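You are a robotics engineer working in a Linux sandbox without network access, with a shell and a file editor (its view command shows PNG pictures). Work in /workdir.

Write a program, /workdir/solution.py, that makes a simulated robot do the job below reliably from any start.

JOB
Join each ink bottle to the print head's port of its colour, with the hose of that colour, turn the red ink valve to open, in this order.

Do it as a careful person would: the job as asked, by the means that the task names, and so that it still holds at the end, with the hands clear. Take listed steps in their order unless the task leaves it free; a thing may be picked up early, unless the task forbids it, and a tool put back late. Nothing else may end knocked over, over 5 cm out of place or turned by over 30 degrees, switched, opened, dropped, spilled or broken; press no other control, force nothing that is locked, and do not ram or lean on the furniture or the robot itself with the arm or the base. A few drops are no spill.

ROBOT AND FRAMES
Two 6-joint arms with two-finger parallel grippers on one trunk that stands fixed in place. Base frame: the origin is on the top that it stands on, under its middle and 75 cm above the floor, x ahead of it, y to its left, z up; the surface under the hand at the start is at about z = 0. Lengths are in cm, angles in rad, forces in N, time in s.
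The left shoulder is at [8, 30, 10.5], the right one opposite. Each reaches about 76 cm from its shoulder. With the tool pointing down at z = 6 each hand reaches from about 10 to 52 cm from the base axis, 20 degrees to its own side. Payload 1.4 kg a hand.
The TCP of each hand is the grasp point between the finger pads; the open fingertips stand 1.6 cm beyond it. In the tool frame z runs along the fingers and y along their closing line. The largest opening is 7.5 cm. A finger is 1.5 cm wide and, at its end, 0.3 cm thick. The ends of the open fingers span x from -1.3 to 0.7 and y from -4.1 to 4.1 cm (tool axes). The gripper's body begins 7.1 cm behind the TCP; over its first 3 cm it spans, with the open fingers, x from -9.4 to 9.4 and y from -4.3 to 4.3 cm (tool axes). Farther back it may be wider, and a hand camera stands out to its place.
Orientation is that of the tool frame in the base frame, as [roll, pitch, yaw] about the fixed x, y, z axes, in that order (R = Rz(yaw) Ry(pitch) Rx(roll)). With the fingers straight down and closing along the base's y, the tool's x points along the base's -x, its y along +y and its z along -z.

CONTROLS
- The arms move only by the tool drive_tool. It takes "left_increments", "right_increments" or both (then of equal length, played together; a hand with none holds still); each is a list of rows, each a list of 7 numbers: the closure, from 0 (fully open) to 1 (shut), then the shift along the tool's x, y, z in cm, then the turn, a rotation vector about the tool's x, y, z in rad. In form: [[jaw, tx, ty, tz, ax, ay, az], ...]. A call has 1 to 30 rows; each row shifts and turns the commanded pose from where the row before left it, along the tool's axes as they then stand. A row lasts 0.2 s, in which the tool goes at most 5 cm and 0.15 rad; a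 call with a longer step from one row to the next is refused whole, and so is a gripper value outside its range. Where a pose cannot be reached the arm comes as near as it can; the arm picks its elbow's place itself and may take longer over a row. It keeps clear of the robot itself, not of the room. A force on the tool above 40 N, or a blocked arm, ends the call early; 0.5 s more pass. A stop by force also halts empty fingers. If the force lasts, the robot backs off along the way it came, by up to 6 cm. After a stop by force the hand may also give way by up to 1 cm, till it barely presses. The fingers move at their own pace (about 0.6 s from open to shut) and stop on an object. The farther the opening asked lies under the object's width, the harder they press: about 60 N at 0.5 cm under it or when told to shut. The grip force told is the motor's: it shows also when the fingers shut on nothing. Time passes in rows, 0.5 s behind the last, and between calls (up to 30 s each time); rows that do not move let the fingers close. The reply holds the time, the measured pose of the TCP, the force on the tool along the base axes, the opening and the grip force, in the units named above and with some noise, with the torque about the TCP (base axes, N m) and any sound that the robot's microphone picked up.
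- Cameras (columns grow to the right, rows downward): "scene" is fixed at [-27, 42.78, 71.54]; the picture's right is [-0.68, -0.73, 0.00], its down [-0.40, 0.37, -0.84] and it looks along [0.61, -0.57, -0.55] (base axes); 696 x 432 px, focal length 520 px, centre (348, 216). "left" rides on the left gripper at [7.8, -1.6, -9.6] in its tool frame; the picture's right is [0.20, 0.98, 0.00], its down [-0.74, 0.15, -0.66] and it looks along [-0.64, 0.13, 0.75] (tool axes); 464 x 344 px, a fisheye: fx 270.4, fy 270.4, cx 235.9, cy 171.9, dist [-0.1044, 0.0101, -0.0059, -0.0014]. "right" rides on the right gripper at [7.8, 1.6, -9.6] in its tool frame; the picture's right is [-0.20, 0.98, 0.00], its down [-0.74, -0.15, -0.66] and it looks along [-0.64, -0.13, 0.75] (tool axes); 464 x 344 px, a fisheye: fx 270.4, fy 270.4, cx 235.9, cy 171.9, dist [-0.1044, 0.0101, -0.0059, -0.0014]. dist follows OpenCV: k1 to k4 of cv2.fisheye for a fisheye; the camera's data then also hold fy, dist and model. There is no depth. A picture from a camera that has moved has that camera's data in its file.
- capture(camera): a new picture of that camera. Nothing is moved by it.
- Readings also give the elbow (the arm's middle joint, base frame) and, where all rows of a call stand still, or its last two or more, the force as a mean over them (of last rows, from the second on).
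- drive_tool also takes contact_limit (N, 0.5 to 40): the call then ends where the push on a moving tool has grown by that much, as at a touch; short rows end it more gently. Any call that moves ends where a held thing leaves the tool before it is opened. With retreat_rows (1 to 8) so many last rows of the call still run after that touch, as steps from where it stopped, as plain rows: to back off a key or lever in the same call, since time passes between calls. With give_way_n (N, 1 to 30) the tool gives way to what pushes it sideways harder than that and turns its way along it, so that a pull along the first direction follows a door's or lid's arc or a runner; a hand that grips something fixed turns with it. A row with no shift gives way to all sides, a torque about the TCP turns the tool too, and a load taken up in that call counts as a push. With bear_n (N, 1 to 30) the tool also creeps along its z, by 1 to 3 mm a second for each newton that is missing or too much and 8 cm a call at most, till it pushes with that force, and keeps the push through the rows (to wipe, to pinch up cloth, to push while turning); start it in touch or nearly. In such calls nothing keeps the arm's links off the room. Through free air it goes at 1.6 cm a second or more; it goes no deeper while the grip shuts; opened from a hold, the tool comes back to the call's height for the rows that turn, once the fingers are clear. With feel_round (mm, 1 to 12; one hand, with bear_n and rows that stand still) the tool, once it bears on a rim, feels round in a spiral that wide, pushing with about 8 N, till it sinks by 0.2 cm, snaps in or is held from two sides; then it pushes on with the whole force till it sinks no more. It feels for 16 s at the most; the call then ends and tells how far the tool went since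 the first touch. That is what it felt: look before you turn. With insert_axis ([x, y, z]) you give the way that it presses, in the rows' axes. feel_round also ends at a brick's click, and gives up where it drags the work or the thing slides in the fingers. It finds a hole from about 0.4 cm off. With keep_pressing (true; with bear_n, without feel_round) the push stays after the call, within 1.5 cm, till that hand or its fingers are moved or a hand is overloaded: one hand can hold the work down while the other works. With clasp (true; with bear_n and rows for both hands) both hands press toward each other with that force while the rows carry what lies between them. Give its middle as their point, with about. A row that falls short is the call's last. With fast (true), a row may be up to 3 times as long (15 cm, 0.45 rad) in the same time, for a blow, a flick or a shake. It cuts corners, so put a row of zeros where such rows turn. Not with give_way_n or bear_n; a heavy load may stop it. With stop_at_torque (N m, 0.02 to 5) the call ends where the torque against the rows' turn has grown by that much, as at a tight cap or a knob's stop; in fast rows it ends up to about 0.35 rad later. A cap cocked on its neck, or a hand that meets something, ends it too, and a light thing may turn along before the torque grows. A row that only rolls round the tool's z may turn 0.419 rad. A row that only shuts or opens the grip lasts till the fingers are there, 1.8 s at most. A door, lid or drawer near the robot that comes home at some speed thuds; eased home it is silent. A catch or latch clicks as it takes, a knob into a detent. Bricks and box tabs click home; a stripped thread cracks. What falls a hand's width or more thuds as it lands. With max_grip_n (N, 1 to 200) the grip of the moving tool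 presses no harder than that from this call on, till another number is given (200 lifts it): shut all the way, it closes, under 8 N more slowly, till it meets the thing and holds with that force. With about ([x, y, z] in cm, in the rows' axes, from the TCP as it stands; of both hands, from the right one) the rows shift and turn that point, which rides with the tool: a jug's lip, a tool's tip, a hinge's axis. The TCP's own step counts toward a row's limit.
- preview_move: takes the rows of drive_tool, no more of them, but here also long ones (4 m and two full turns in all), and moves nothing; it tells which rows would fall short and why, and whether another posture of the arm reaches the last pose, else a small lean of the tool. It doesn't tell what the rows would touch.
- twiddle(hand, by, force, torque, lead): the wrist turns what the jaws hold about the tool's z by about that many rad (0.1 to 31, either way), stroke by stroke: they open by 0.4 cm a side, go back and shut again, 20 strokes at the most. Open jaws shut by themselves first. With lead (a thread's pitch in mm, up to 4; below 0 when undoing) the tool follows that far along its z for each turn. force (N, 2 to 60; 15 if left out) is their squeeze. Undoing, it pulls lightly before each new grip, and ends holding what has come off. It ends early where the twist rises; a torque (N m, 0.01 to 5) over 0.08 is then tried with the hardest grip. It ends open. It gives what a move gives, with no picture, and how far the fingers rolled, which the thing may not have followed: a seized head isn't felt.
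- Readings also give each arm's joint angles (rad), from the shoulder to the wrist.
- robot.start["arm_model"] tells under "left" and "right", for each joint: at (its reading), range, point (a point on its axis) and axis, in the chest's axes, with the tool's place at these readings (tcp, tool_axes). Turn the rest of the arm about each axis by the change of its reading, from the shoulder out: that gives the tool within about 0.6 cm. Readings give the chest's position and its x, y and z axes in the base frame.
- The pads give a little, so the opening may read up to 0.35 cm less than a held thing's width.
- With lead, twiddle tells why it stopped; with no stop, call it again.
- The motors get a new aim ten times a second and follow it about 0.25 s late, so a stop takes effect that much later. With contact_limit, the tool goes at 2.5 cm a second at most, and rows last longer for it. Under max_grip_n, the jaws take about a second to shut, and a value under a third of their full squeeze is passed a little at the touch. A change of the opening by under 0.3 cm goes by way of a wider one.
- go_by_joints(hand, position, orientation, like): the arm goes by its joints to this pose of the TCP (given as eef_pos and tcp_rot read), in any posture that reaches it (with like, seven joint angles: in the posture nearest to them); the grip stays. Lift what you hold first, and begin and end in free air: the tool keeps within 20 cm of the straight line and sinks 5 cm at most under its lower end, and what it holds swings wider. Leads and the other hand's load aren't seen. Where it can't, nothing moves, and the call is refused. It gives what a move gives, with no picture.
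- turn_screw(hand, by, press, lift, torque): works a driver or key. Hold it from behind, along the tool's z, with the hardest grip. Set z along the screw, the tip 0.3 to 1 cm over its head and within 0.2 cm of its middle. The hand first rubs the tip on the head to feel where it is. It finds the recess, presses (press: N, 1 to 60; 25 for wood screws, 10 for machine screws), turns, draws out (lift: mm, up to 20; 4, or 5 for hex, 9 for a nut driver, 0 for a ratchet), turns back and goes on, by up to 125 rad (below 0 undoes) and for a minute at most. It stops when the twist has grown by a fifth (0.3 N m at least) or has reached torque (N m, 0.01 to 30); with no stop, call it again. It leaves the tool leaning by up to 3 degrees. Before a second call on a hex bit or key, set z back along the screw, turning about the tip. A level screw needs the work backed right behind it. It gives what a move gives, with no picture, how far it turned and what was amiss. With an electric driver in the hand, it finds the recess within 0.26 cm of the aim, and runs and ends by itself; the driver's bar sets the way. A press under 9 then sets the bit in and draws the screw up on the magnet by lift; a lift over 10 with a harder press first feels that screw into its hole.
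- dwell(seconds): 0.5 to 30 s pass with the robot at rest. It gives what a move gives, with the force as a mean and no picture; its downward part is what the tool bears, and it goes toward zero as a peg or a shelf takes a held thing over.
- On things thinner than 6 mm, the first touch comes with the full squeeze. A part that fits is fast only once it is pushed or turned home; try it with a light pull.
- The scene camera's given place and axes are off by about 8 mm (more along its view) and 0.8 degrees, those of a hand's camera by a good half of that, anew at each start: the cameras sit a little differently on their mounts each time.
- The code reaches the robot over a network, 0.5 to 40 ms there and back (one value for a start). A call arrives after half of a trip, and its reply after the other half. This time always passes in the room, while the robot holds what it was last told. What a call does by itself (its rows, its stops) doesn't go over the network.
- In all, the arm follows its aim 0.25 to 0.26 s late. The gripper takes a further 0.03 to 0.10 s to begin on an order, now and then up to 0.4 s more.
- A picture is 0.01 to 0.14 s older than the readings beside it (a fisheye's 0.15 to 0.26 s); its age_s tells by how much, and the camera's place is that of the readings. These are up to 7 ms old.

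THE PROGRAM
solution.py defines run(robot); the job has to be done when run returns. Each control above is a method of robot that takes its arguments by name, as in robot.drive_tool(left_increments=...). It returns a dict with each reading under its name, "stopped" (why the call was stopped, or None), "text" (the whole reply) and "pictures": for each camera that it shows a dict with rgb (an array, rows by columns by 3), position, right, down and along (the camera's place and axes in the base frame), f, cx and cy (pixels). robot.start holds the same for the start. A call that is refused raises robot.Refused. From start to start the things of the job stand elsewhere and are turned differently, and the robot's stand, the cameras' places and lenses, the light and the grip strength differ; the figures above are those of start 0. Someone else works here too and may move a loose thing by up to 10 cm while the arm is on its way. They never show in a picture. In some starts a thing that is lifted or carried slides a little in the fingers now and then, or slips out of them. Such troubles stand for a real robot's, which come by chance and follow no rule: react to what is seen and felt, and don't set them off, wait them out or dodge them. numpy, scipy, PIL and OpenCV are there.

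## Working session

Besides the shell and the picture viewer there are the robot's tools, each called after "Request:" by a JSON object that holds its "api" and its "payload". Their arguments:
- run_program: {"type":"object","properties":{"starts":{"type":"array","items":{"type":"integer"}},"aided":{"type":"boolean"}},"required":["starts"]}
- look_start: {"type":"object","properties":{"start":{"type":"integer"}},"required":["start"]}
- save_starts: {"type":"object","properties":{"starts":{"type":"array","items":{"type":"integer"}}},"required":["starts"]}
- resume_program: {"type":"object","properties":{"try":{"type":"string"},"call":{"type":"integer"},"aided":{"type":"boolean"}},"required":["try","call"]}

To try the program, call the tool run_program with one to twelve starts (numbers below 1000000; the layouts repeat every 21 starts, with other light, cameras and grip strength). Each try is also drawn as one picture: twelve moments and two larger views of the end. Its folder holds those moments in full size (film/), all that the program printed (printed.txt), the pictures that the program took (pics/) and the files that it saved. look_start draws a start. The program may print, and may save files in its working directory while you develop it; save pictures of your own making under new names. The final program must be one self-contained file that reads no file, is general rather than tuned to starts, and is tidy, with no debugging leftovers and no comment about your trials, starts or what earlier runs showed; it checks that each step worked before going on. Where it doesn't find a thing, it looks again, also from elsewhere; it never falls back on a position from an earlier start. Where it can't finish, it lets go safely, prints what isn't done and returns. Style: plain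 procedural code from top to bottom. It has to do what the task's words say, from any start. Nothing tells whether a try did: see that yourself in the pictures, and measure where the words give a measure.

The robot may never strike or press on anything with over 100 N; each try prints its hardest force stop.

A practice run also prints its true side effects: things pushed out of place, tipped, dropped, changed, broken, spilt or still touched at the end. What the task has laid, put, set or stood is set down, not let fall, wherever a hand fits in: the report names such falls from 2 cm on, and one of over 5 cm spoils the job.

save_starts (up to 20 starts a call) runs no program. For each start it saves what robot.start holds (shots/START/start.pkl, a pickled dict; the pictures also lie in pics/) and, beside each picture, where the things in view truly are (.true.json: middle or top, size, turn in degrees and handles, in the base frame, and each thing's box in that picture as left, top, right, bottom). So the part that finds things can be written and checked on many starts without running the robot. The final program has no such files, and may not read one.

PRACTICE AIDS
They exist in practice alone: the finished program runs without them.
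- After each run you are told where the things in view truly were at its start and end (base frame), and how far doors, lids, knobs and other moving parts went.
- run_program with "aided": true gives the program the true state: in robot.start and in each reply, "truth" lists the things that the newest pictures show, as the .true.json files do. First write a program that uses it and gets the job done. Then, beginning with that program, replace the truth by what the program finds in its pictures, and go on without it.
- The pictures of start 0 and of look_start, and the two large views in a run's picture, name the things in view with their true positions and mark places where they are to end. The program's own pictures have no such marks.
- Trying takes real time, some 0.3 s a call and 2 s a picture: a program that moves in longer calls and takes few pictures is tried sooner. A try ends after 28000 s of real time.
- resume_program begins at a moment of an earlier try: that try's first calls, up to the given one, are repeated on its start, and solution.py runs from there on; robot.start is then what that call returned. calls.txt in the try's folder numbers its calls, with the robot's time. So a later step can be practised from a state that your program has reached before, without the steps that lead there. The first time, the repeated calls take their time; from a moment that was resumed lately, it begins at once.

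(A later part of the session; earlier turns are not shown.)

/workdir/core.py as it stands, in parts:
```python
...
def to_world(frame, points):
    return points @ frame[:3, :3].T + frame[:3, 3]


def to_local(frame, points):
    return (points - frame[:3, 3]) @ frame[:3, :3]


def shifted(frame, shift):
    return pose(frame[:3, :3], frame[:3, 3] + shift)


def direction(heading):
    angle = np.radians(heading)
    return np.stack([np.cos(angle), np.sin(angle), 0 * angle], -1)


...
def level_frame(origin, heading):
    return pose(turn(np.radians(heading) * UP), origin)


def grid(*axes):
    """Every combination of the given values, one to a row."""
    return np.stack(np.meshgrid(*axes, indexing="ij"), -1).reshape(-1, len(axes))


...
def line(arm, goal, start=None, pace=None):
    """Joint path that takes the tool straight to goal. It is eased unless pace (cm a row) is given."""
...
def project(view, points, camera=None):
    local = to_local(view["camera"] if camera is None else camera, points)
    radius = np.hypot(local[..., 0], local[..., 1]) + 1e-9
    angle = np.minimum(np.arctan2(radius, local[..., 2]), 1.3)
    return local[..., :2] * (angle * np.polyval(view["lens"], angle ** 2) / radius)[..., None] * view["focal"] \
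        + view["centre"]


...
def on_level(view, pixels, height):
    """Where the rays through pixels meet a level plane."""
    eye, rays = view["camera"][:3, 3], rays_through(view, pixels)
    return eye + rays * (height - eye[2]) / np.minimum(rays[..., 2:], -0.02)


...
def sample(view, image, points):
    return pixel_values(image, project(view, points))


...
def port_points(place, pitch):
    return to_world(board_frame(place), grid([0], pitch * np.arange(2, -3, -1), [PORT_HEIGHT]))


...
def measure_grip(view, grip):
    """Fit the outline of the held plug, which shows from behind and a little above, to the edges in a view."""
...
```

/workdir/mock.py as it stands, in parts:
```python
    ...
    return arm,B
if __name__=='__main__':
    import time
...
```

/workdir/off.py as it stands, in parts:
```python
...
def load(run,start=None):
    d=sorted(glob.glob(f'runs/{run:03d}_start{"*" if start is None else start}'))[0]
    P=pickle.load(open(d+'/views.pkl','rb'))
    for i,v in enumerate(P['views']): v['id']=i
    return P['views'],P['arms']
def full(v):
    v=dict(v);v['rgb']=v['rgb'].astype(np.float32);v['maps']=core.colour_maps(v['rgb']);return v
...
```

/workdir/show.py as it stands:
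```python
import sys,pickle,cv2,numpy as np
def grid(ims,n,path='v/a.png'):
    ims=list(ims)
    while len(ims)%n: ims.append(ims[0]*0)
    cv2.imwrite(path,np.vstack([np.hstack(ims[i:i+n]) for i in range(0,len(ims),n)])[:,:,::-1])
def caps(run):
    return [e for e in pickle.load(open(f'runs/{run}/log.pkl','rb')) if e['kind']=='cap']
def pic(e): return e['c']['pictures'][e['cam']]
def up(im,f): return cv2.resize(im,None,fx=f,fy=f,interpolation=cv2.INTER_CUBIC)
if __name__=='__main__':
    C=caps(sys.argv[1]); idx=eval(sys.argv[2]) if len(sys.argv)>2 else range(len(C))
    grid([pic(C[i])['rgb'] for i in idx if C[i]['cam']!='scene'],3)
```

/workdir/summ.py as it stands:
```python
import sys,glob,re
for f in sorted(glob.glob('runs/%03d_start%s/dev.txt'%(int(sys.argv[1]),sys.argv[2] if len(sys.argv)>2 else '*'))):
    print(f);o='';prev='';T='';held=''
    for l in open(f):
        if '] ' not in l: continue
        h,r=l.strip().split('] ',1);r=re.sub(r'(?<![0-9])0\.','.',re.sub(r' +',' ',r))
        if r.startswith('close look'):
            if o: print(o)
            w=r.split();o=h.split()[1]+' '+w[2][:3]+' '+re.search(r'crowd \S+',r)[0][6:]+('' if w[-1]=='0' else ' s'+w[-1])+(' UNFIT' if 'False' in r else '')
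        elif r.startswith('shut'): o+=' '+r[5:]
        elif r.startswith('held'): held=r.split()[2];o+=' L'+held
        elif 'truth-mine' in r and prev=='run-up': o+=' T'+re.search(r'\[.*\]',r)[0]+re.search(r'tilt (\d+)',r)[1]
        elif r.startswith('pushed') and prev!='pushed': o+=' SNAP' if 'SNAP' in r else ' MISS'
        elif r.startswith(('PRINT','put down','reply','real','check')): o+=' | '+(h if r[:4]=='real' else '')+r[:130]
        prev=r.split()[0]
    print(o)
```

View /workdir/v/a.png

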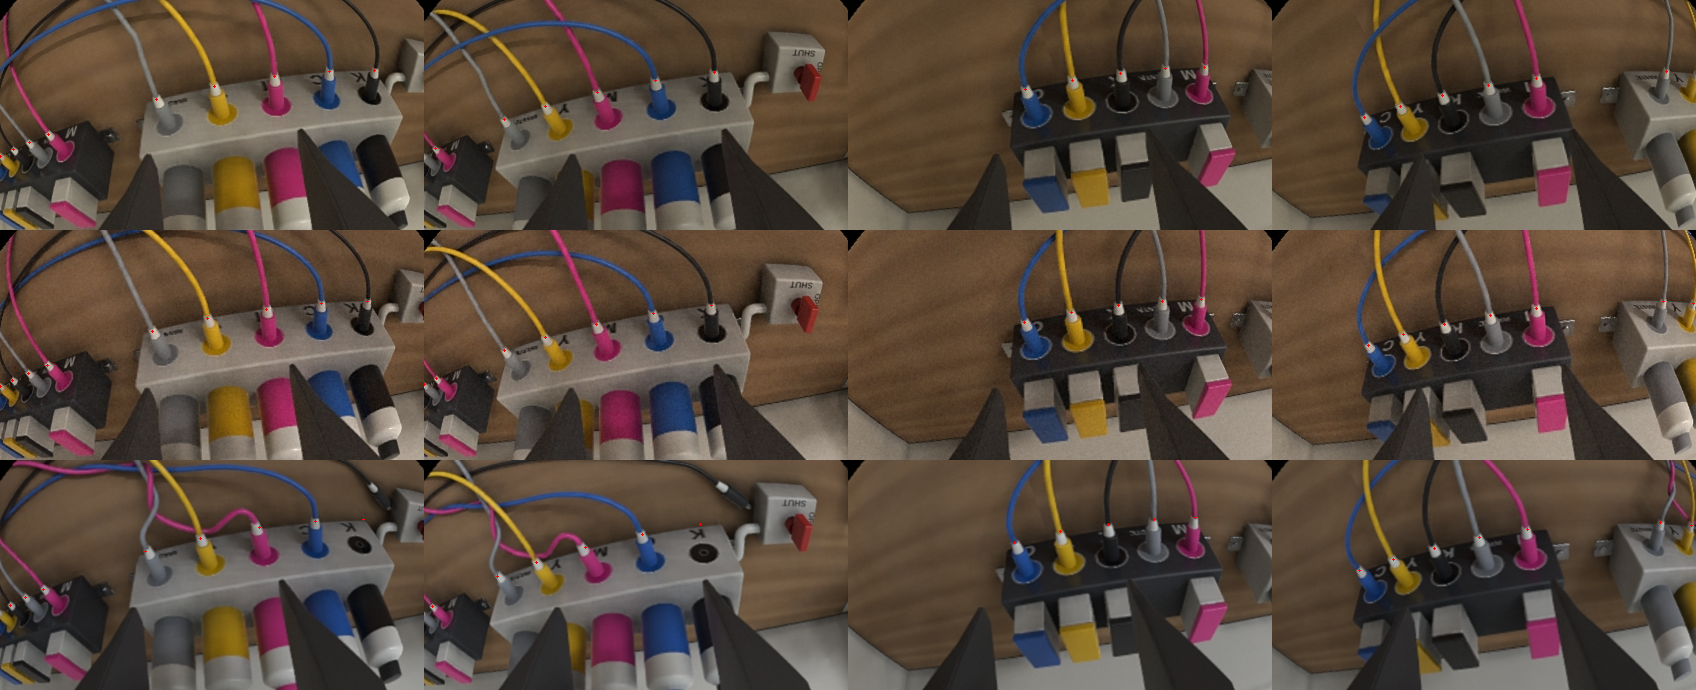

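```bash
cd /workdir && cat > t.py <<'E'
from off import *
for r,s in [(21,0),(21,3),(21,10),(21,13),(21,2),(21,4),(20,0),(20,2),(20,3),(20,4),(20,10),(20,13)]:
    V,A=load(r,s);H={}
    for v in V:
        for t in v['truth'] or []:
            if 'plug' in t['name'] and t['centre'][0]>42.6 and 3<t['centre'][2]<4.6 and v['opening']>2:
                k=(t['name'].split()[0],'R' if t['centre'][1]>-24 else 'H');x=(tuple(t['centre']),t.get('tilt'))
                h=H.setdefault(k,[])
                if not h or h[-1][0]!=x: h.append([x,v['id'],v['id']])
                h[-1][2]=v['id']
    for k,h in H.items():
        if any(x[0][0][0]<43.65 or (x[0][1] or 0)>1 for x in h): print(r,s,k,' '.join('%s t%s v%d-%d;'%(x[0][0],x[0][1],x[1],x[2]) for x in h[:7]))
E
python3 t.py; grep -h "pop" runs/02[01]*/dev.txt | head -20; python3 -c "
import pickle
v=pickle.load(open('/workdir/runs/021_start2/views.pkl','rb'))['views'][100]
print(v['truth'][:3])"
```

```text
21 0 ('blue', 'H') (43.7, -46.1, 4.0) t89 v58-61; (43.7, -46.1, 4.0) t90 v65-353;
21 0 ('blue', 'R') (43.7, -3.7, 4.0) t90 v65-81; (43.6, -3.8, 3.9) t93 v82-102; (43.6, -3.8, 3.9) t94 v103-109; (43.6, -3.8, 3.9) t93 v113-353;
21 0 ('pink', 'H') (43.7, -31.0, 4.0) t90 v72-81; (43.7, -30.9, 4.0) t90 v82-353;
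21 0 ('black', 'H') (43.7, -38.5, 4.0) t89 v99-109; (43.7, -38.5, 4.0) t90 v113-353;
21 0 ('black', 'R') (43.7, 1.1, 4.0) t90 v113-353;
21 0 ('yellow', 'H') (43.7, -42.3, 4.0) t90 v140-353;
21 0 ('grey', 'H') (43.7, -34.7, 4.0) t90 v168-353;
21 0 ('grey', 'R') (43.7, -18.1, 4.0) t90 v189-353;
21 3 ('blue', 'H') (43.7, -46.1, 4.0) t90 v51-61; (43.5, -46.0, 3.9) t94 v62-82; (43.4, -46.0, 3.8) t95 v83-173; (43.4, -46.0, 3.8) t94 v177-355;
21 3 ('blue', 'R') (43.7, -3.7, 4.0) t90 v58-355;
21 3 ('black', 'H') (43.7, -38.5, 4.0) t90 v72-355;
21 3 ('black', 'R') (43.7, 1.1, 4.0) t90 v79-173; (43.7, 1.0, 4.0) t90 v177-355;
21 3 ('yellow', 'H') (43.7, -42.3, 4.0) t90 v93-355;
21 3 ('grey', 'H') (43.7, -34.7, 4.0) t90 v128-355;
21 3 ('grey', 'R') (43.7, -18.1, 4.0) t89 v142-173; (43.7, -18.1, 4.0) t90 v177-355;
21 3 ('pink', 'H') (43.7, -30.9, 4.0) t90 v177-355;
21 3 ('pink', 'R') (43.7, -8.5, 4.0) t90 v191-355;
21 10 ('pink', 'H') (43.7, -30.9, 4.0) t89 v51-54; (43.7, -30.9, 4.0) t90 v58-171; (43.7, -30.9, 4.0) t91 v179-382;
21 10 ('pink', 'R') (43.7, -8.5, 4.0) t90 v58-171; (43.7, -8.5, 4.0) t91 v179-382;
21 10 ('grey', 'H') (43.7, -34.7, 4.0) t90 v65-171; (43.7, -34.7, 4.0) t91 v179-241; (43.7, -34.7, 4.0) t90 v243-382;
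21 10 ('grey', 'R') (43.7, -18.1, 4.0) t90 v76-79; (43.7, -18.1, 4.0) t91 v83-382;
21 10 ('black', 'H') (43.7, -38.5, 4.0) t89 v83-96; (43.7, -38.5, 4.0) t90 v100-123; (43.1, -38.8, 3.7) t99 v131-137; (43.7, -38.5, 4.0) t89 v159-171; (43.5, -38.4, 4.1) t88 v179-382;
21 10 ('blue', 'H') (43.7, -46.1, 4.0) t89 v93-96; (43.7, -46.1, 4.0) t90 v100-171; (43.6, -46.1, 3.9) t93 v179-241; (43.6, -46.0, 4.0) t92 v243-382;
21 10 ('blue', 'R') (43.7, -3.7, 4.0) t90 v100-241; (43.7, -3.8, 4.0) t90 v243-382;
21 10 ('yellow', 'H') (43.7, -42.3, 4.0) t90 v107-171; (43.4, -42.5, 4.0) t90 v179-219; (43.4, -42.4, 4.0) t90 v220-241; (43.3, -42.4, 4.0) t89 v243-382;
21 10 ('yellow', 'R') (43.7, -13.3, 4.0) t90 v114-382;
21 13 ('pink', 'H') (43.7, -30.9, 4.0) t90 v51-151;
21 13 ('pink', 'R') (43.7, -8.5, 4.0) t90 v58-68; (43.7, -8.5, 3.9) t92 v69-75; (43.6, -8.4, 4.1) t88 v79-124; (43.6, -8.4, 4.1) t89 v128-131; (43.6, -8.7, 4.1) t87 v135-138; (43.6, -8.7, 4.0) t91 v142-151;
21 13 ('blue', 'H') (43.7, -46.1, 4.0) t90 v65-75; (43.7, -46.1, 4.0) t91 v79-151;
21 13 ('blue', 'R') (43.6, -3.8, 4.0) t89 v79-82; (43.6, -3.8, 4.0) t90 v86-151;
21 13 ('black', 'H') (43.7, -38.5, 4.0) t90 v86-151;
21 13 ('black', 'R') (43.7, 1.1, 4.0) t90 v93-103; (43.3, 1.1, 3.8) t95 v104-117; (43.1, 1.2, 3.5) t104 v118-131;
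21 13 ('grey', 'H') (43.7, -34.8, 4.0) t91 v100-151;
21 13 ('yellow', 'H') (43.7, -42.3, 4.0) t90 v128-151;
21 13 ('grey', 'R') (43.7, -18.1, 4.0) t90 v135-138; (43.7, -18.0, 4.0) t90 v142-151;
21 13 ('yellow', 'R') (43.7, -13.3, 4.0) t90 v142-151;
21 2 ('pink', 'H') (43.7, -30.9, 4.0) t90 v51-137;
21 2 ('pink', 'R') (43.7, -8.5, 4.0) t90 v58-137;
21 2 ('black', 'H') (43.7, -38.5, 4.0) t90 v65-137;
21 2 ('black', 'R') (43.7, 1.1, 4.0) t90 v72-137;
21 2 ('yellow', 'H') (43.7, -42.3, 4.0) t90 v79-137;
21 2 ('yellow', 'R') (43.7, -13.3, 4.0) t90 v86-137;
21 2 ('grey', 'H') (43.7, -34.7, 4.0) t89 v93-96; (43.7, -34.7, 4.0) t90 v104-137;
21 2 ('grey', 'R') (43.7, -18.1, 4.0) t90 v114-137;
21 2 ('blue', 'H') (43.7, -46.1, 4.0) t89 v121-124; (43.7, -46.1, 4.0) t90 v128-137;
21 2 ('blue', 'R') (43.7, -3.7, 4.0) t90 v128-137;
21 4 ('pink', 'H') (43.7, -30.9, 4.0) t90 v51-124;
21 4 ('pink', 'R') (43.7, -8.5, 4.0) t90 v58-124;
21 4 ('blue', 'H') (43.7, -46.1, 4.0) t89 v65-68; (43.7, -46.1, 4.0) t90 v72-124;
21 4 ('blue', 'R') (43.7, -3.7, 4.0) t90 v72-124;
21 4 ('black', 'H') (43.7, -38.5, 4.0) t89 v79-82; (43.7, -38.5, 4.0) t90 v86-124;
21 4 ('black', 'R') (43.7, 1.1, 4.0) t90 v86-124;
21 4 ('grey', 'H') (43.7, -34.7, 4.0) t90 v93-124;
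21 4 ('grey', 'R') (43.7, -18.1, 4.0) t90 v101-124;
21 4 ('yellow', 'H') (43.7, -42.3, 4.0) t90 v108-124;
21 4 ('yellow', 'R') (43.7, -13.3, 4.0) t90 v115-124;
[c440 v138 749s] reply ['heard: pop']
[c421 v131 685s] reply ['heard: pop']
[{'name': 'yellow ink hose', 'centre': [30.9, -28.3, 1.9], 'corners': [[28.9, -18.6, 1.6], [27.7, -37.8, 0.8], [41.6, -42.3, 4.0], [41.6, -13.3, 4.0]], 'top_z': 4.0}, {'name': 'yellow hose plug', 'centre': [43.7, -13.3, 4.0], 'size': [1.3, 1.3, 4.6], 'yaw': -90.0, 'tilt': 90, 'foot_top_z': [3.2, 4.8]}, {'name': 'yellow hose plug', 'centre': [43.7, -42.3, 4.0], 'size': [1.3, 1.3, 4.6], 'yaw': -91.0, 'tilt': 90, 'foot_top_z': [3.3, 4.7]}]
```

```bash
cd /workdir && grep " v7[5-9] " runs/021_start13/dev.txt | cut -c1-200; cat > t.py <<'E'
from off import *
V,A=load(21,13)
for i in range(74,82):
    print(i,[(t['name'].split()[0],t['centre'],t['yaw'],t['tilt']) for t in V[i]['truth'] if 'plug' in t['name'] and t['centre'][0]>36 and t['centre'][1]>-24])
G([V[i]['rgb'] for i in (76,77,78,79,80,81)],3)
E
python3 t.py
```

```text
[c232 v75 360s] close look blue [38.13 -5.42  0.65] 51.0 score 0.86 crowd 0.58 moved 0.26 True side 0
[c235 v75 364s] shut [ 0.2  -0.53  0.71] 1.11
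[c238 v76 369s] grip [ 0.22  0.15 -0.02 -0.18 -6.57] edges 1.24 collar 1.81
[c238 v76 369s]   truth-mine [-0.12 -0.03  0.01] tilt 90 mine 0.0
[c238 v76 369s] held lean 39.3 [-0.02  0.04  0.15]
[c239 v76 373s] run-up [-0.01 -0.25 -0.07]
[c240 v76 376s] run-up [-0.08 -0.2  -0.13]
[c241 v76 379s] run-up [-0.09 -0.07 -0.04]
[c242 v77 379s]   truth-mine [-0.23  0.04 -0.02] tilt 89 mine -0.3
[c243 v77 384s] pushed [ 1.2  -0.13  0.16] [-3.7 -0.9 -1.3] SNAP
[c244 v78 384s]   truth-mine [-0.32  0.   -0.16] tilt 89 mine 1.1
74 [('grey', [38.3, -3.9, 0.7], -35.0, 90), ('blue', [39.1, -5.4, 0.6], 137.0, 90), ('pink', [43.7, -8.5, 3.9], -82.0, 92)]
75 [('grey', [38.3, -3.9, 0.7], -35.0, 90), ('blue', [39.1, -5.4, 0.6], 137.0, 90), ('pink', [43.7, -8.5, 3.9], -82.0, 92)]
76 [('grey', [37.7, -0.5, 1.0], 117.0, 72), ('blue', [38.2, -3.9, 6.2], 82.0, 90), ('pink', [43.6, -8.5, 4.1], -99.0, 88)]
77 [('grey', [38.0, 0.0, 0.7], 153.0, 90), ('blue', [41.8, -3.7, 4.0], 89.0, 89), ('pink', [43.6, -8.4, 4.1], -99.0, 88)]
78 [('grey', [38.1, 0.0, 0.7], 165.0, 90), ('blue', [43.6, -3.8, 4.0], 89.0, 89), ('pink', [43.6, -8.4, 4.1], -99.0, 88)]
79 [('grey', [38.1, -0.1, 0.7], 171.0, 90), ('blue', [43.6, -3.8, 4.0], 91.0, 89), ('pink', [43.6, -8.4, 4.1], -99.0, 88)]
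80 [('grey', [38.1, -0.1, 0.7], 171.0, 90), ('blue', [43.6, -3.8, 4.0], 91.0, 89), ('pink', [43.6, -8.4, 4.1], -99.0, 88)]
81 [('grey', [38.1, -0.1, 0.7], 171.0, 90), ('blue', [43.6, -3.8, 4.0], 91.0, 89), ('pink', [43.6, -8.4, 4.1], -99.0, 88)]
```

View /workdir/v/a.png

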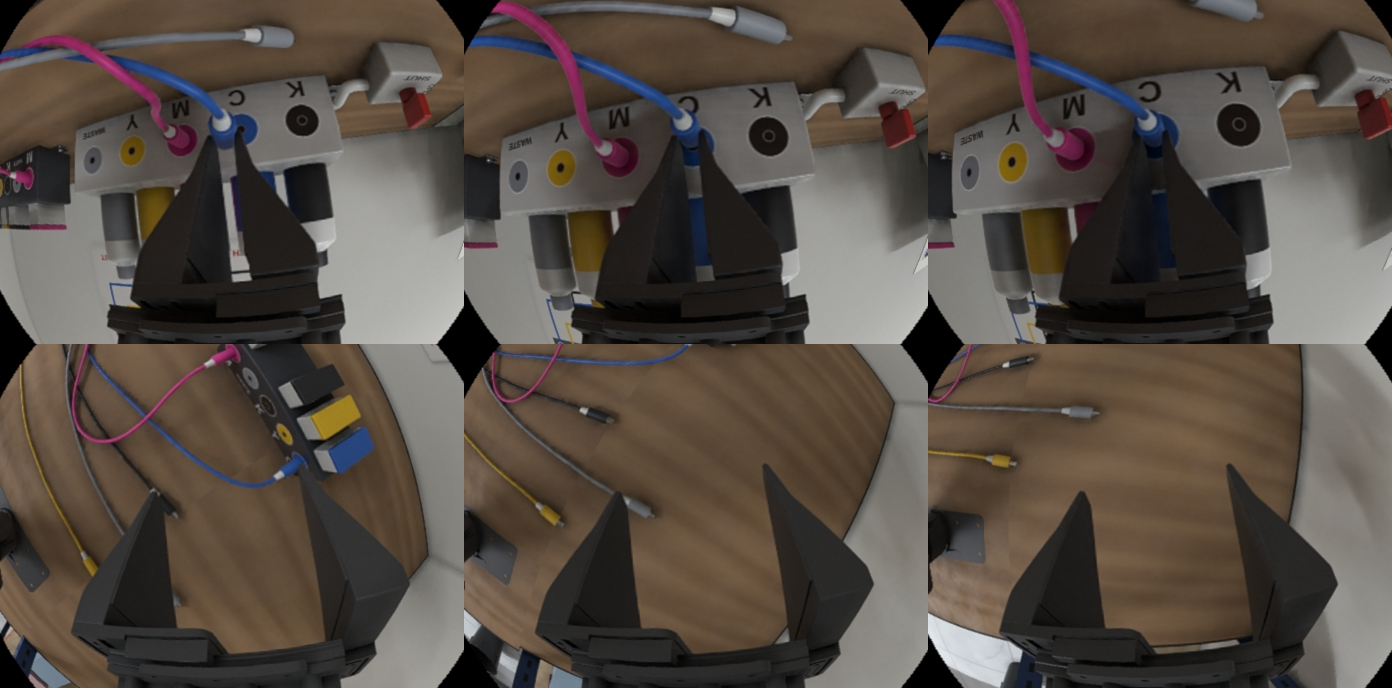

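```bash
cd /workdir
cat > lay.py <<'E'
from off import *
COL=dict(black=(0,0,0),blue=(30,100,255),pink=(255,40,160),yellow=(230,180,0),grey=(130,130,130))
def draw(T,title='',k=4.4):
    im=np.full((int(50*k),int(90*k),3),255,np.uint8);P=lambda p:(int((24-p[1])*k),int((52-p[0])*k))
    for y0,y1 in((4,-21),(-28.5,-48.5)): cv2.rectangle(im,P((52,y0)),P((45,y1)),(200,200,200),-1)
    cv2.rectangle(im,P((46,13.5)),P((40,7.5)),(255,150,150),-1);cv2.rectangle(im,P((12,-20)),P((4,-40)),(200,200,200),-1)
    for x in (30,20): cv2.line(im,P((x,24)),P((x,-66)),(230,230,230))
    for t in T:
        c=COL.get(t['name'].split()[0])
        if 'plug' in t['name']:
            d=direction(t['yaw']+90.);cv2.line(im,P(t['centre']-1.5*d),P(t['centre']+1.5*d),c,5)
        elif 'hose' in t['name']:
            for q in t.get('corners',[])+[t['centre']]: cv2.circle(im,P(q),2,c,-1)
    cv2.putText(im,title,(3,12),0,.45,(0,0,0));return im
if __name__=='__main__':
    ims=[]
    for s in (0,2,3,4,10,13):
        V,A=load(20,s);last=None;S={}
        for v in V:
            for t in v['truth'] or []:
                if 'plug' in t['name']: S[t['name'],t['centre'][1]>-24]=t
                elif 'hose' in t['name']: S[t['name']]=t
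            n=sum(t['centre'][0]>43 and t['centre'][2]>3.5 for t in S.values())
            if v['opening']>7 and len(S)==15: last=last or {};last[n]=list(S.values())
        for n in (0,2,5,max(last)): ims.append(draw(last.get(n,[]),'%d n=%d'%(s,n)))
    G(ims,4)
E
python3 lay.py
```

```text
(no output)
```

View /workdir/v/a.png

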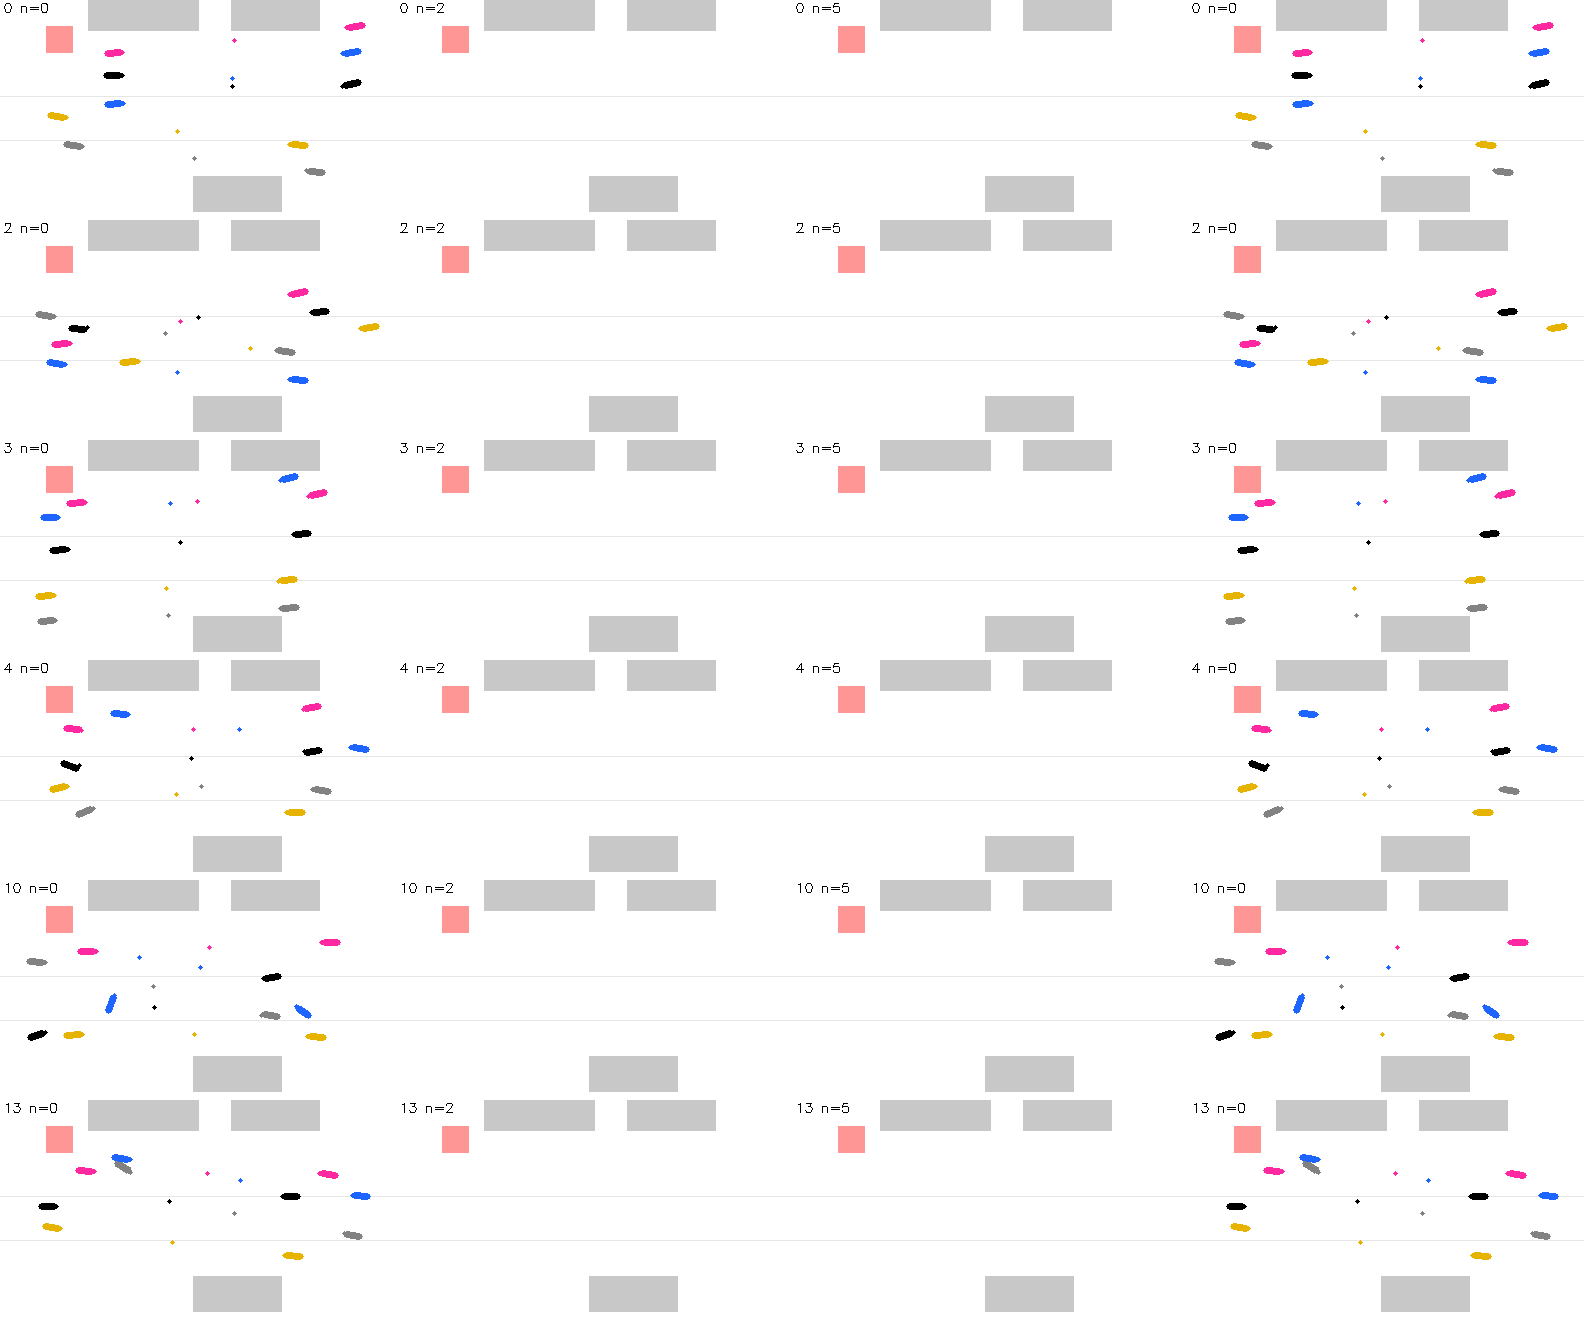

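```bash
cd /workdir && cat > t.py <<'E'
from off import *
import core
def collar(view,frame):
    white=np.log(cv2.GaussianBlur(view['rgb'],(0,0),.6).min(2)+6)
    trials=grid(np.arange(-1.2,.5,.03),np.arange(-.8,.8,.03),[0])
    def seen(along,across): return sample(view,white,to_world(frame,trials[:,None]+grid(along,across,[0.1]))).mean(1)
    inner=seen(np.linspace(-3.6,-2.6,6),[-.2,0,.2])
    parts=np.array([seen([-4,-4.2],[-.1,.1]),seen([-2.2,-2.],[-.2,.2]),seen([-3.7,-3.4,-3.1],[-.6]),seen([-3.7,-3.4,-3.1],[.6])])
    sc=np.sqrt(np.maximum(inner-parts,0)).mean(0)**2
    return trials[sc.argmax(),:2],sc.max(),(inner-parts)[:,sc.argmax()].min()
for s in (2,4,13):
    V,A=load(21,s)
    R=[full(v) for v in V if v['hand']=='right' and v['id']>len(V)-14][-4:]
    for v,n in zip(R,['rack','rack','print head','print head']):
        b=v['boards'][n];o1=[];o2=[]
        for p in port_points(b['place'],b['pitch']):
            F=level_frame(p,b['place'][2]);d,sc,m=collar(v,F);o1.append('%5.2f %5.2f (%.2f %.2f)'%(*d,sc,m))
            S=shifted(F,-1.3*F[:3,0]);L=[];core.LOG=lambda *a:L.append(a)
            g=measure_grip(dict(v,tool=S),np.eye(4));c=to_world(S@g,np.array([-1.85,0,0]));c=to_local(F,on_level(v,project(v,c),4))
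            o2.append('%5.2f %5.2f (%s     )'%(c[0]+3.15,c[1],L[0][2].split()[1]))
        print(s,n[:4],' | '.join(o1));print(s,'fit ',' | '.join(o2))
E
python3 t.py
```

```text
2 rack  0.27  0.04 (1.14 0.82) |  0.24  0.04 (0.99 0.91) |  0.24  0.04 (1.04 1.00) |  0.21  0.07 (1.19 1.07) |  0.21  0.07 (0.70 0.34)
2 fit   0.14  0.04 (0.87     ) |  0.11  0.01 (0.79     ) |  0.14  0.04 (0.82     ) |  0.14 -0.00 (0.86     ) |  0.13  0.05 (0.58     )
2 rack  0.33  0.01 (1.17 0.76) |  0.24 -0.02 (1.06 0.96) |  0.24  0.04 (1.05 0.98) |  0.21  0.04 (1.22 1.15) |  0.21  0.04 (0.62 0.30)
2 fit   0.17 -0.03 (0.95     ) |  0.17 -0.03 (0.86     ) |  0.15  0.01 (0.78     ) |  0.18 -0.03 (0.74     ) |  0.08 -0.09 (0.52     )
2 prin  0.21  0.01 (0.90 0.76) |  0.30  0.04 (0.81 0.37) |  0.30  0.07 (1.52 1.30) |  0.24  0.01 (1.56 1.31) |  0.24  0.10 (1.37 1.18)
2 fit   0.08 -0.01 (0.68     ) |  0.04 -0.02 (0.64     ) |  0.13  0.04 (0.97     ) |  0.07 -0.00 (0.91     ) |  0.10  0.04 (0.91     )
2 prin  0.30  0.01 (1.29 1.01) |  0.18 -0.02 (0.88 0.33) |  0.27  0.04 (1.63 1.50) |  0.18  0.01 (1.51 1.32) |  0.18  0.10 (1.09 0.99)
2 fit   0.09  0.00 (0.89     ) |  0.08 -0.02 (0.67     ) |  0.13  0.02 (0.98     ) |  0.08 -0.05 (0.83     ) |  0.03 -0.01 (0.71     )
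4 rack  0.21 -0.02 (1.11 0.80) |  0.18  0.04 (0.94 0.85) |  0.18  0.13 (1.01 0.95) |  0.18  0.07 (1.14 0.99) |  0.12  0.19 (0.65 0.32)
4 fit   0.06 -0.02 (0.84     ) |  0.07 -0.03 (0.79     ) |  0.07  0.05 (0.78     ) |  0.09  0.03 (0.81     ) |  0.05  0.11 (0.59     )
4 rack  0.33 -0.02 (1.08 0.72) |  0.24  0.01 (1.04 0.99) |  0.27  0.07 (1.08 1.01) |  0.18  0.04 (1.10 1.00) |  0.21  0.07 (0.62 0.28)
4 fit   0.17 -0.03 (0.95     ) |  0.14 -0.02 (0.87     ) |  0.14  0.03 (0.77     ) |  0.14 -0.02 (0.70     ) |  0.05 -0.05 (0.54     )
4 prin  0.24 -0.02 (0.96 0.82) |  0.27 -0.02 (0.81 0.35) |  0.33  0.07 (1.56 1.46) |  0.33  0.07 (1.56 1.28) |  0.30  0.07 (1.31 1.09)
4 fit   0.07  0.01 (0.73     ) |  0.07 -0.01 (0.67     ) |  0.14  0.02 (0.99     ) |  0.14 -0.00 (0.95     ) |  0.16  0.03 (0.89     )
4 prin  0.21 -0.02 (1.30 1.05) |  0.21  0.01 (0.93 0.34) |  0.27 -0.02 (1.52 1.38) |  0.27 -0.02 (1.45 1.27) |  0.21  0.07 (1.08 1.00)
4 fit   0.07 -0.04 (0.91     ) |  0.07 -0.03 (0.75     ) |  0.14 -0.05 (0.96     ) |  0.08 -0.11 (0.83     ) |  0.10 -0.05 (0.73     )
13 rack  0.48  0.16 (0.21 -0.29) |  0.15 -0.05 (1.02 0.91) |  0.00 -0.23 (1.16 0.93) |  0.18  0.07 (1.29 1.19) |  0.12  0.37 (0.76 0.37)
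13 fit  -0.06  0.13 (0.30     ) |  0.01 -0.07 (0.75     ) | -0.07 -0.27 (0.83     ) |  0.06  0.02 (0.82     ) |  0.00  0.30 (0.57     )
13 rack  0.48  0.58 (0.21 -0.25) |  0.21 -0.08 (1.15 1.11) |  0.06 -0.23 (1.16 0.94) |  0.21  0.07 (1.24 1.18) |  0.15  0.37 (0.67 0.39)
13 fit   1.29 -0.02 (0.55     ) |  0.08 -0.10 (0.84     ) | -0.01 -0.27 (0.79     ) |  0.13  0.03 (0.71     ) |  0.02  0.22 (0.54     )
13 prin  0.48 -0.05 (0.91 0.83) |  0.48 -0.14 (0.76 0.37) |  0.48 -0.02 (1.35 1.21) |  0.48 -0.05 (1.35 1.08) |  0.48  0.10 (1.23 1.07)
13 fit   0.40 -0.01 (0.69     ) |  0.36 -0.13 (0.67     ) |  0.49 -0.03 (0.97     ) |  0.47 -0.10 (0.92     ) |  0.50  0.03 (0.88     )
13 prin  0.24 -0.05 (1.24 1.03) |  0.18 -0.05 (0.93 0.42) |  0.21  0.01 (1.56 1.51) |  0.18 -0.02 (1.36 1.25) |  0.15  0.16 (1.07 0.96)
13 fit   0.10 -0.07 (0.87     ) |  0.04 -0.13 (0.74     ) |  0.08 -0.04 (0.94     ) |  0.08 -0.10 (0.82     ) |  0.06  0.06 (0.70     )
```

```bash
cd /workdir && grep -h "reply" runs/021*/dev.txt | cut -c1-420 | sort | uniq | head -12; grep -B12 -m1 "out of reach" runs/021_start10/dev.txt | cut -c1-200; for s in 2 4 13; do python3 summ.py 21 $s | cut -c1-220; done
```

```text
[c254 v82 414s] reply ["right hand out of reach, approached as far as the arm can: row 1 (row 1: the arm can't take that pose from this posture; short by 0.0 cm and 0.052 rad)"]
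[c421 v131 685s] reply ['heard: pop']
[c440 v138 749s] reply ['heard: pop']
[c510 v158 876s] reply ["right hand out of reach, approached as far as the arm can: row 1 (row 1: the arm can't take that pose from this posture; short by 0.0 cm and 0.07 rad)"]
[c230 v74 375s] pushed [ 1.4  -0.08  0.08] [-1.  0. -3.] SNAP
[c231 v75 375s]   truth-mine [-0.39  0.06  0.14] tilt 90 mine 1.3
[c239 v78 389s] seen [('black', [30.0, -38.0], 303, 0.94, 0.0), ('blue', [23.0, -49.0], 250, 0.99, 0.01), ('yellow', [18.0, -48.0], 267, 0.89, 0.0)]
[c243 v79 395s] close look black [ 29.87 -37.7    0.65] 304.0 score 1.00 crowd 0.00 moved 0.17 True side 0
[c246 v79 399s] shut [-0.28  0.04  0.07] 1.16
[c249 v80 404s] grip [ 0.25  0.06  0.06 -1.55 -1.3 ] edges 1.25 collar 1.94
[c249 v80 404s]   truth-mine [-0.   -0.06  0.02] tilt 90 mine 1.3
[c249 v80 404s] held lean 37.0 [-0.56 -0.01 -0.58]
[c250 v80 408s] run-up [-0.06  0.09 -0.02]
[c251 v81 408s]   truth-mine [-0.04  0.12 -0.05] tilt 89 mine -0.4
[c252 v81 413s] pushed [ 1.05 -0.09  0.04] [-6.3  1.3 -0.3] SNAP
[c253 v82 413s]   truth-mine [-0.05  0.09 -0.08] tilt 89 mine 0.2
[c254 v82 414s] reply ["right hand out of reach, approached as far as the arm can: row 1 (row 1: the arm can't take that pose from this posture; short by 0.0 cm and 0.052 rad)"]
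runs/021_start2/dev.txt
v47 pin .00 [-.57 -.27 .02] 1.14 L35.3 T[-.05 .04 .02]89 SNAP
v54 pin .00 [-.32 -.08 .13] 1.15 L37.1 T[-.24 -.08 .09]89 SNAP
v61 bla .00 [-.44 .11 .03] 1.15 L37.2 T[-.26 -.03 -.01]89 SNAP
v68 bla .35 [-.11 -.2 .11] 1.15 L38.4 T[-.08 -.03 -.08]90 SNAP
v75 yel .00 [-.46 .15 .08] 1.15 L36.8 T[-.11 .01 -.1 ]89 SNAP
v82 yel .20 [-.24 .06 .39] 1.14 L37.5 T[-.19 .04 .14]90 SNAP
v89 gre .00 [-.49 -.23 .03] 1.15 L36.1 T[-.29 . .12]89 SNAP
v96 gre .00 [.03 .23 .13] 1.15 L37.0 T[-.42 .09 .13]89 MISS L36.8 T[-.53 -.02 .1 ]89 MISS L36.6 T[-.58 .06 .2 ]89 MISS | put down [28.38 7.38 . ] 60.663341222246245
v110 gre .00 [ .17 -.04 .25] 1.15 L38.3 T[-.27 .04 .14]90 SNAP
v117 blu .00 [-.39 .12 .02] 1.15 L36.7 T[-.08 .05 -.13]89 SNAP
v124 blu .00 [-.11 -.06 .07] 1.14 L37.9 T[-.07 -.03 -.01]90 SNAP | [c455 v137 798sreal 1154 cpu 29
runs/021_start4/dev.txt
v47 pin .00 [-.41 .18 .1 ] 1.16 L36.9 T[-.15 .1 .02]89 SNAP
v54 pin .00 [-.67 -.23 .08] 1.16 L36.8 T[-.17 . .07]90 SNAP
v61 blu .00 [-.48 -.01 .17] 1.16 L36.4 T[ .06 .09 -.07]89 SNAP
v68 blu .02 [-.64 .03 .04] 1.16 L38.2 T[-. . .01]90 SNAP
v75 bla .00 [-.42 -.19 .08] 1.12 L36.0 T[-.1 .07 -.02]89 SNAP
v82 bla .00 [-.76 .13 .07] 1.16 L37.4 T[-.2 -.06 .06]89 SNAP
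v89 gre .00 [-.38 -.01 .05] 1.16 L35.5 T[-.28 .07 .01]89 SNAP
v96 gre .01 UNFIT
v97 gre .00 [-.63 .09 .12] 1.16 L37.2 T[-.22 -.02 . ]90 SNAP
v104 yel .00 [-.26 -.01 .11] 1.16 L37.0 T[ .08 -.01 -.04]89 SNAP
v111 yel .00 [-.47 .24 .01] 1.12 L37.4 T[-.07 -.08 .08]90 SNAP | [c400 v124 683sreal 967 cpu 30
runs/021_start13/dev.txt
v47 pin .00 [-.39 .07 .01] 1.16 L37.2 T[ .12 .06 -.01]90 SNAP
v54 pin .00 [-.38 -.19 .16] 1.16 L37.7 T[-.01 .02 .05]90 SNAP
v61 blu .00 [-.37 .17 .02] 1.13 L38.6 T[-.05 .07 .06]91 SNAP
v68 blu .51 [ .56 -.43 1.27] .0 | PRINT Trying again: a plug was not in the fingers
v75 blu .58 [ .2 -.53 .71] 1.11 L39.3 T[-.23 .04 -.02]89 SNAP
v82 bla .00 [-.27 .17 .05] 1.11 L37.4 T[ .11 -.02 -.01]90 SNAP
v89 bla .00 [-.38 .04 .01] 1.16 L38.2 T[ .3 .04 -.15]90 SNAP
v96 gre .00 [-.31 -.05 -. ] 1.16 L38.6 T[.09 .06 .06]90 SNAP
v103 gre .10 [ .76 -.93 2.37] .0 | PRINT Trying again: a plug was not in the fingers | PRINT Trying again: a plug was not where it had been seen
v117 gre .02 [ .58 -.84 1.88] .0 | PRINT Trying again: a plug was not in the fingers
v124 yel .00 [-.34 .09 .02] 1.16 L36.7 T[-.08 .04 -.02]89 SNAP
v131 gre .08 | reply ['heard: pop'] [ .18 -.16 .48] 1.13 L40.1 T[-.03 .04 .01]91 SNAP
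v138 yel .00 [-.51 -.06 .05] 1.16 L38.0 T[-.05 .02 -.03]90 SNAP | [c492 v151 822sreal 1198 cpu 33
```

```bash
cd /workdir && grep -h -B1 "no snap" runs/0{16,17,18,21}*/dev.txt | grep -v "^--" | cut -c1-110 | head -40; echo; grep -h "SNAP" runs/021*/dev.txt | awk '{print $5,$6}' | tr -d '[' | awk '{printf "%s ",$1}'; cat evalp.py lint.py
```

```text
[c113 v49 192s]   truth-mine [-0.37  0.03  0.37] tilt 92 mine 0.3 dh 8.3
[c114 v49 197s] pushed [ 0.62  0.13 -0.4 ] [-3.6 -0.4 -0.9] no snap
[c120 v52 203s]   truth-mine [-0.42  0.01  0.26] tilt 92 mine -0.2 dh 6.1
[c121 v52 208s] pushed [ 0.62 -0.02 -0.19] [-4.3  0.  -1.4] no snap
[c168 v71 288s]   truth-mine [-0.76  0.03  0.33] tilt 90 mine -0.6 dh 1.3
[c169 v71 293s] pushed [0.83 0.01 0.13] [-4.5  1.3 -0.1] no snap
[c177 v74 306s]   truth-mine [-0.72 -0.01  0.37] tilt 91 mine -0.1 dh 5.9
[c178 v74 311s] pushed [ 0.81 -0.13  0.42] [-2.2  1.1  0.1] no snap
[c227 v93 398s]   truth-mine [-1.08  0.08  0.71] tilt 93 mine -0.1 dh 11.0
[c228 v93 403s] pushed [ 1.16 -0.11  0.28] [-3.2  0.9 -0.3] no snap
[c235 v96 413s]   truth-mine [-1.07  0.03  0.71] tilt 93 mine -0.2 dh 10.9
[c236 v96 417s] pushed [ 1.2  -0.16  0.62] [-3.3 -0.3 -0.3] no snap
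[c261 v105 462s]   truth-mine [-0.53  0.02  0.5 ] tilt 94 mine -0.0 dh -20.7
[c262 v105 466s] pushed [0.61 0.   0.14] [-3.9 -0.1  0.2] no snap
[c269 v108 476s]   truth-mine [-0.56 -0.04  0.51] tilt 93 mine -0.1 dh -20.0
[c270 v108 481s] pushed [ 0.67 -0.03 -0.09] [-4.5  0.1  0.3] no snap
[c315 v127 552s]   truth-mine [-0.35 -0.11  0.44] tilt 91 mine -0.2 dh 5.8
[c316 v127 556s] pushed [0.54 0.19 0.2 ] [-3.7 -1.3 -1. ] no snap
[c325 v130 572s]   truth-mine [-0.45 -0.07  0.36] tilt 91 mine -0.2 dh 5.2
[c326 v130 577s] pushed [ 0.59  0.06 -0.09] [-4.5 -1.9  0.5] no snap
[c374 v149 657s]   truth-mine [-0.26 -0.11  0.52] tilt 92 mine 0.1 dh 53.1
[c375 v149 662s] pushed [ 0.38 -0.08 -0.5 ] [-5.4 -3.2 -1.4] no snap
[c383 v152 675s]   truth-mine [-0.24 -0.07  0.6 ] tilt 93 mine 0.1 dh 48.8
[c384 v152 680s] pushed [ 0.35 -0.04 -0.01] [-5.1 -1.8  0.1] no snap
[c433 v171 762s]   truth-mine [-0.74  0.02  0.6 ] tilt 92 mine -0.0 dh 4.0
[c434 v171 767s] pushed [0.81 0.02 0.07] [-5.  -1.6 -2.7] no snap
[c444 v174 787s]   truth-mine [-0.71 -0.08  0.5 ] tilt 92 mine 0.0 dh 4.0
[c445 v174 791s] pushed [0.84 0.28 0.34] [-4.2  0.1 -0.2] no snap
[c137 v59 241s]   truth-mine [-0.25  0.1   0.42] tilt 92 mine -0.1 dh 9.1
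[c138 v59 245s] pushed [ 0.5  -0.05 -0.38] [-4.   0.1 -0.6] no snap
[c144 v62 252s]   truth-mine [-0.3   0.06  0.33] tilt 92 mine 0.0 dh 9.0
[c145 v62 257s] pushed [ 0.52 -0.08 -0.34] [-3.8  0.4 -1.8] no snap
[c172 v71 306s]   truth-mine [-0.56  0.    0.31] tilt 78 mine -1.4 dh 46.3
[c173 v71 311s] pushed [ 0.22 -0.26 -0.4 ] [-6.4  0.  -0.8] no snap
[c183 v74 330s]   truth-mine [-0.54  0.03  0.29] tilt 78 mine -1.4 dh 45.4
[c184 v74 335s] pushed [ 0.07 -0.34 -0.48] [-6.3  0.2 -1.6] no snap
[c211 v83 384s]   truth-mine [-0.32 -0.02  0.12] tilt 79 mine -1.6 dh 37.4
[c212 v83 389s] pushed [ 0.33 -0.1  -0.3 ] [-6.   0.5 -0.6] no snap
[c222 v86 409s]   truth-mine [-0.26 -0.01  0.2 ] tilt 79 mine -1.5 dh 37.6
[c223 v86 413s] pushed [ 0.3  -0.26 -0.48] [-4.1 -0.9 -1.2] no snap

0.88 0.96 0.95 0.8 0.94 0.89 0.84 1.2 1.07 1.18 1.25 1.4 1.05 1. 1.04 0.99 1.15 1.08 0.88 1. 1.06 1.2 0.89 0.73 0.94 1.06 1.07 1.07 1.1 1.3 1.26 1.07 1.07 1.25 1.3 1.3 1.1 1.09 0.96 1.11 0.9 0.97 0.94 1.12 1.28 1.08 1.12 1.14 1.2 1.01 1.01 1.12 1.12 1.25 1.18 0.96 1.06 from off import *
import dev,time,sys,os
R=[];F=[];M=[]
def ev(run,s,first=22):
    V,A=load(run,s)
    for v in V[first:]:
        if v['opening']<2: continue
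        v=full(v);T=dev.plugs(v['truth'],v['boards']);P=[p for p in find_plugs(v,v['boxes']) if p['at'][0]>4 and p['at'][1]<21];sh=open_mask(v,v['boxes'])
        for p in P:
            t=min(T,key=lambda t:np.linalg.norm(t['at']-p['at']),default=None)
            if t is None or np.linalg.norm((t['at']-p['at'])[:2])>1.2 or t['colour']!=p['colour']: F.append((s,v['id'],p));continue
            t['hit']=1;d=p['at']-t['at'];R.append(dict(p,s=s,id=v['id'],da=d@direction(p['heading']),dl=d@direction(p['heading']+90),dh=(p['heading']-t['heading']+90)%180-90,d=d))
        for t in T:
            o=t['at']+grid([-2.5,0,2.5],[-.3,.3])@direction(t['heading']+np.array([0,90]))
            if 'hit' not in t and t['at'][2]<2 and sample(v,sh,o).min()>.9 and np.linalg.norm(t['at']-v['camera'][:3,3])<1.7*v['camera'][2,3]: M.append((s,v['id'],t['colour'],t['at']))
if __name__=='__main__':
    for s in (3,7,10,13): ev(15,s)
    for c in COLOURS:
        r=[x for x in R if x['colour']==c];print(c,len(r),*['%s %s'%(k,np.percentile([x[k] for x in r],[0,50,100])) for k in('score','body','collar','hose','light','da','dl','dh')])
    for s,i,p in F: print('FALSE',s,i,p['colour'],p['at'],*['%s %.2f'%(k,p[k]) for k in('score','body','collar','hose','flanks','light')])
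    print('MISS',M)
import symtable,builtins,sys,re
src=open(sys.argv[1]).read();t=symtable.symtable(src,'s','exec');top={s.get_name() for s in t.get_symbols() if s.is_assigned() or s.is_imported() or s.is_namespace()}
def walk(x):
    for s in x.get_symbols():
        if s.is_global() and s.is_referenced() and s.get_name() not in top and not hasattr(builtins,s.get_name()): print('UNDEFINED',s.get_name(),'in',x.get_name())
    for c in x.get_children(): walk(c)
walk(t)
if len(sys.argv)>2: print('unused:',[n for n in top if len(re.findall(r'\b'+n+r'\b',src))<2], 'long:',[i+1 for i,l in enumerate(src.split('\n')) if len(l)>120])
```

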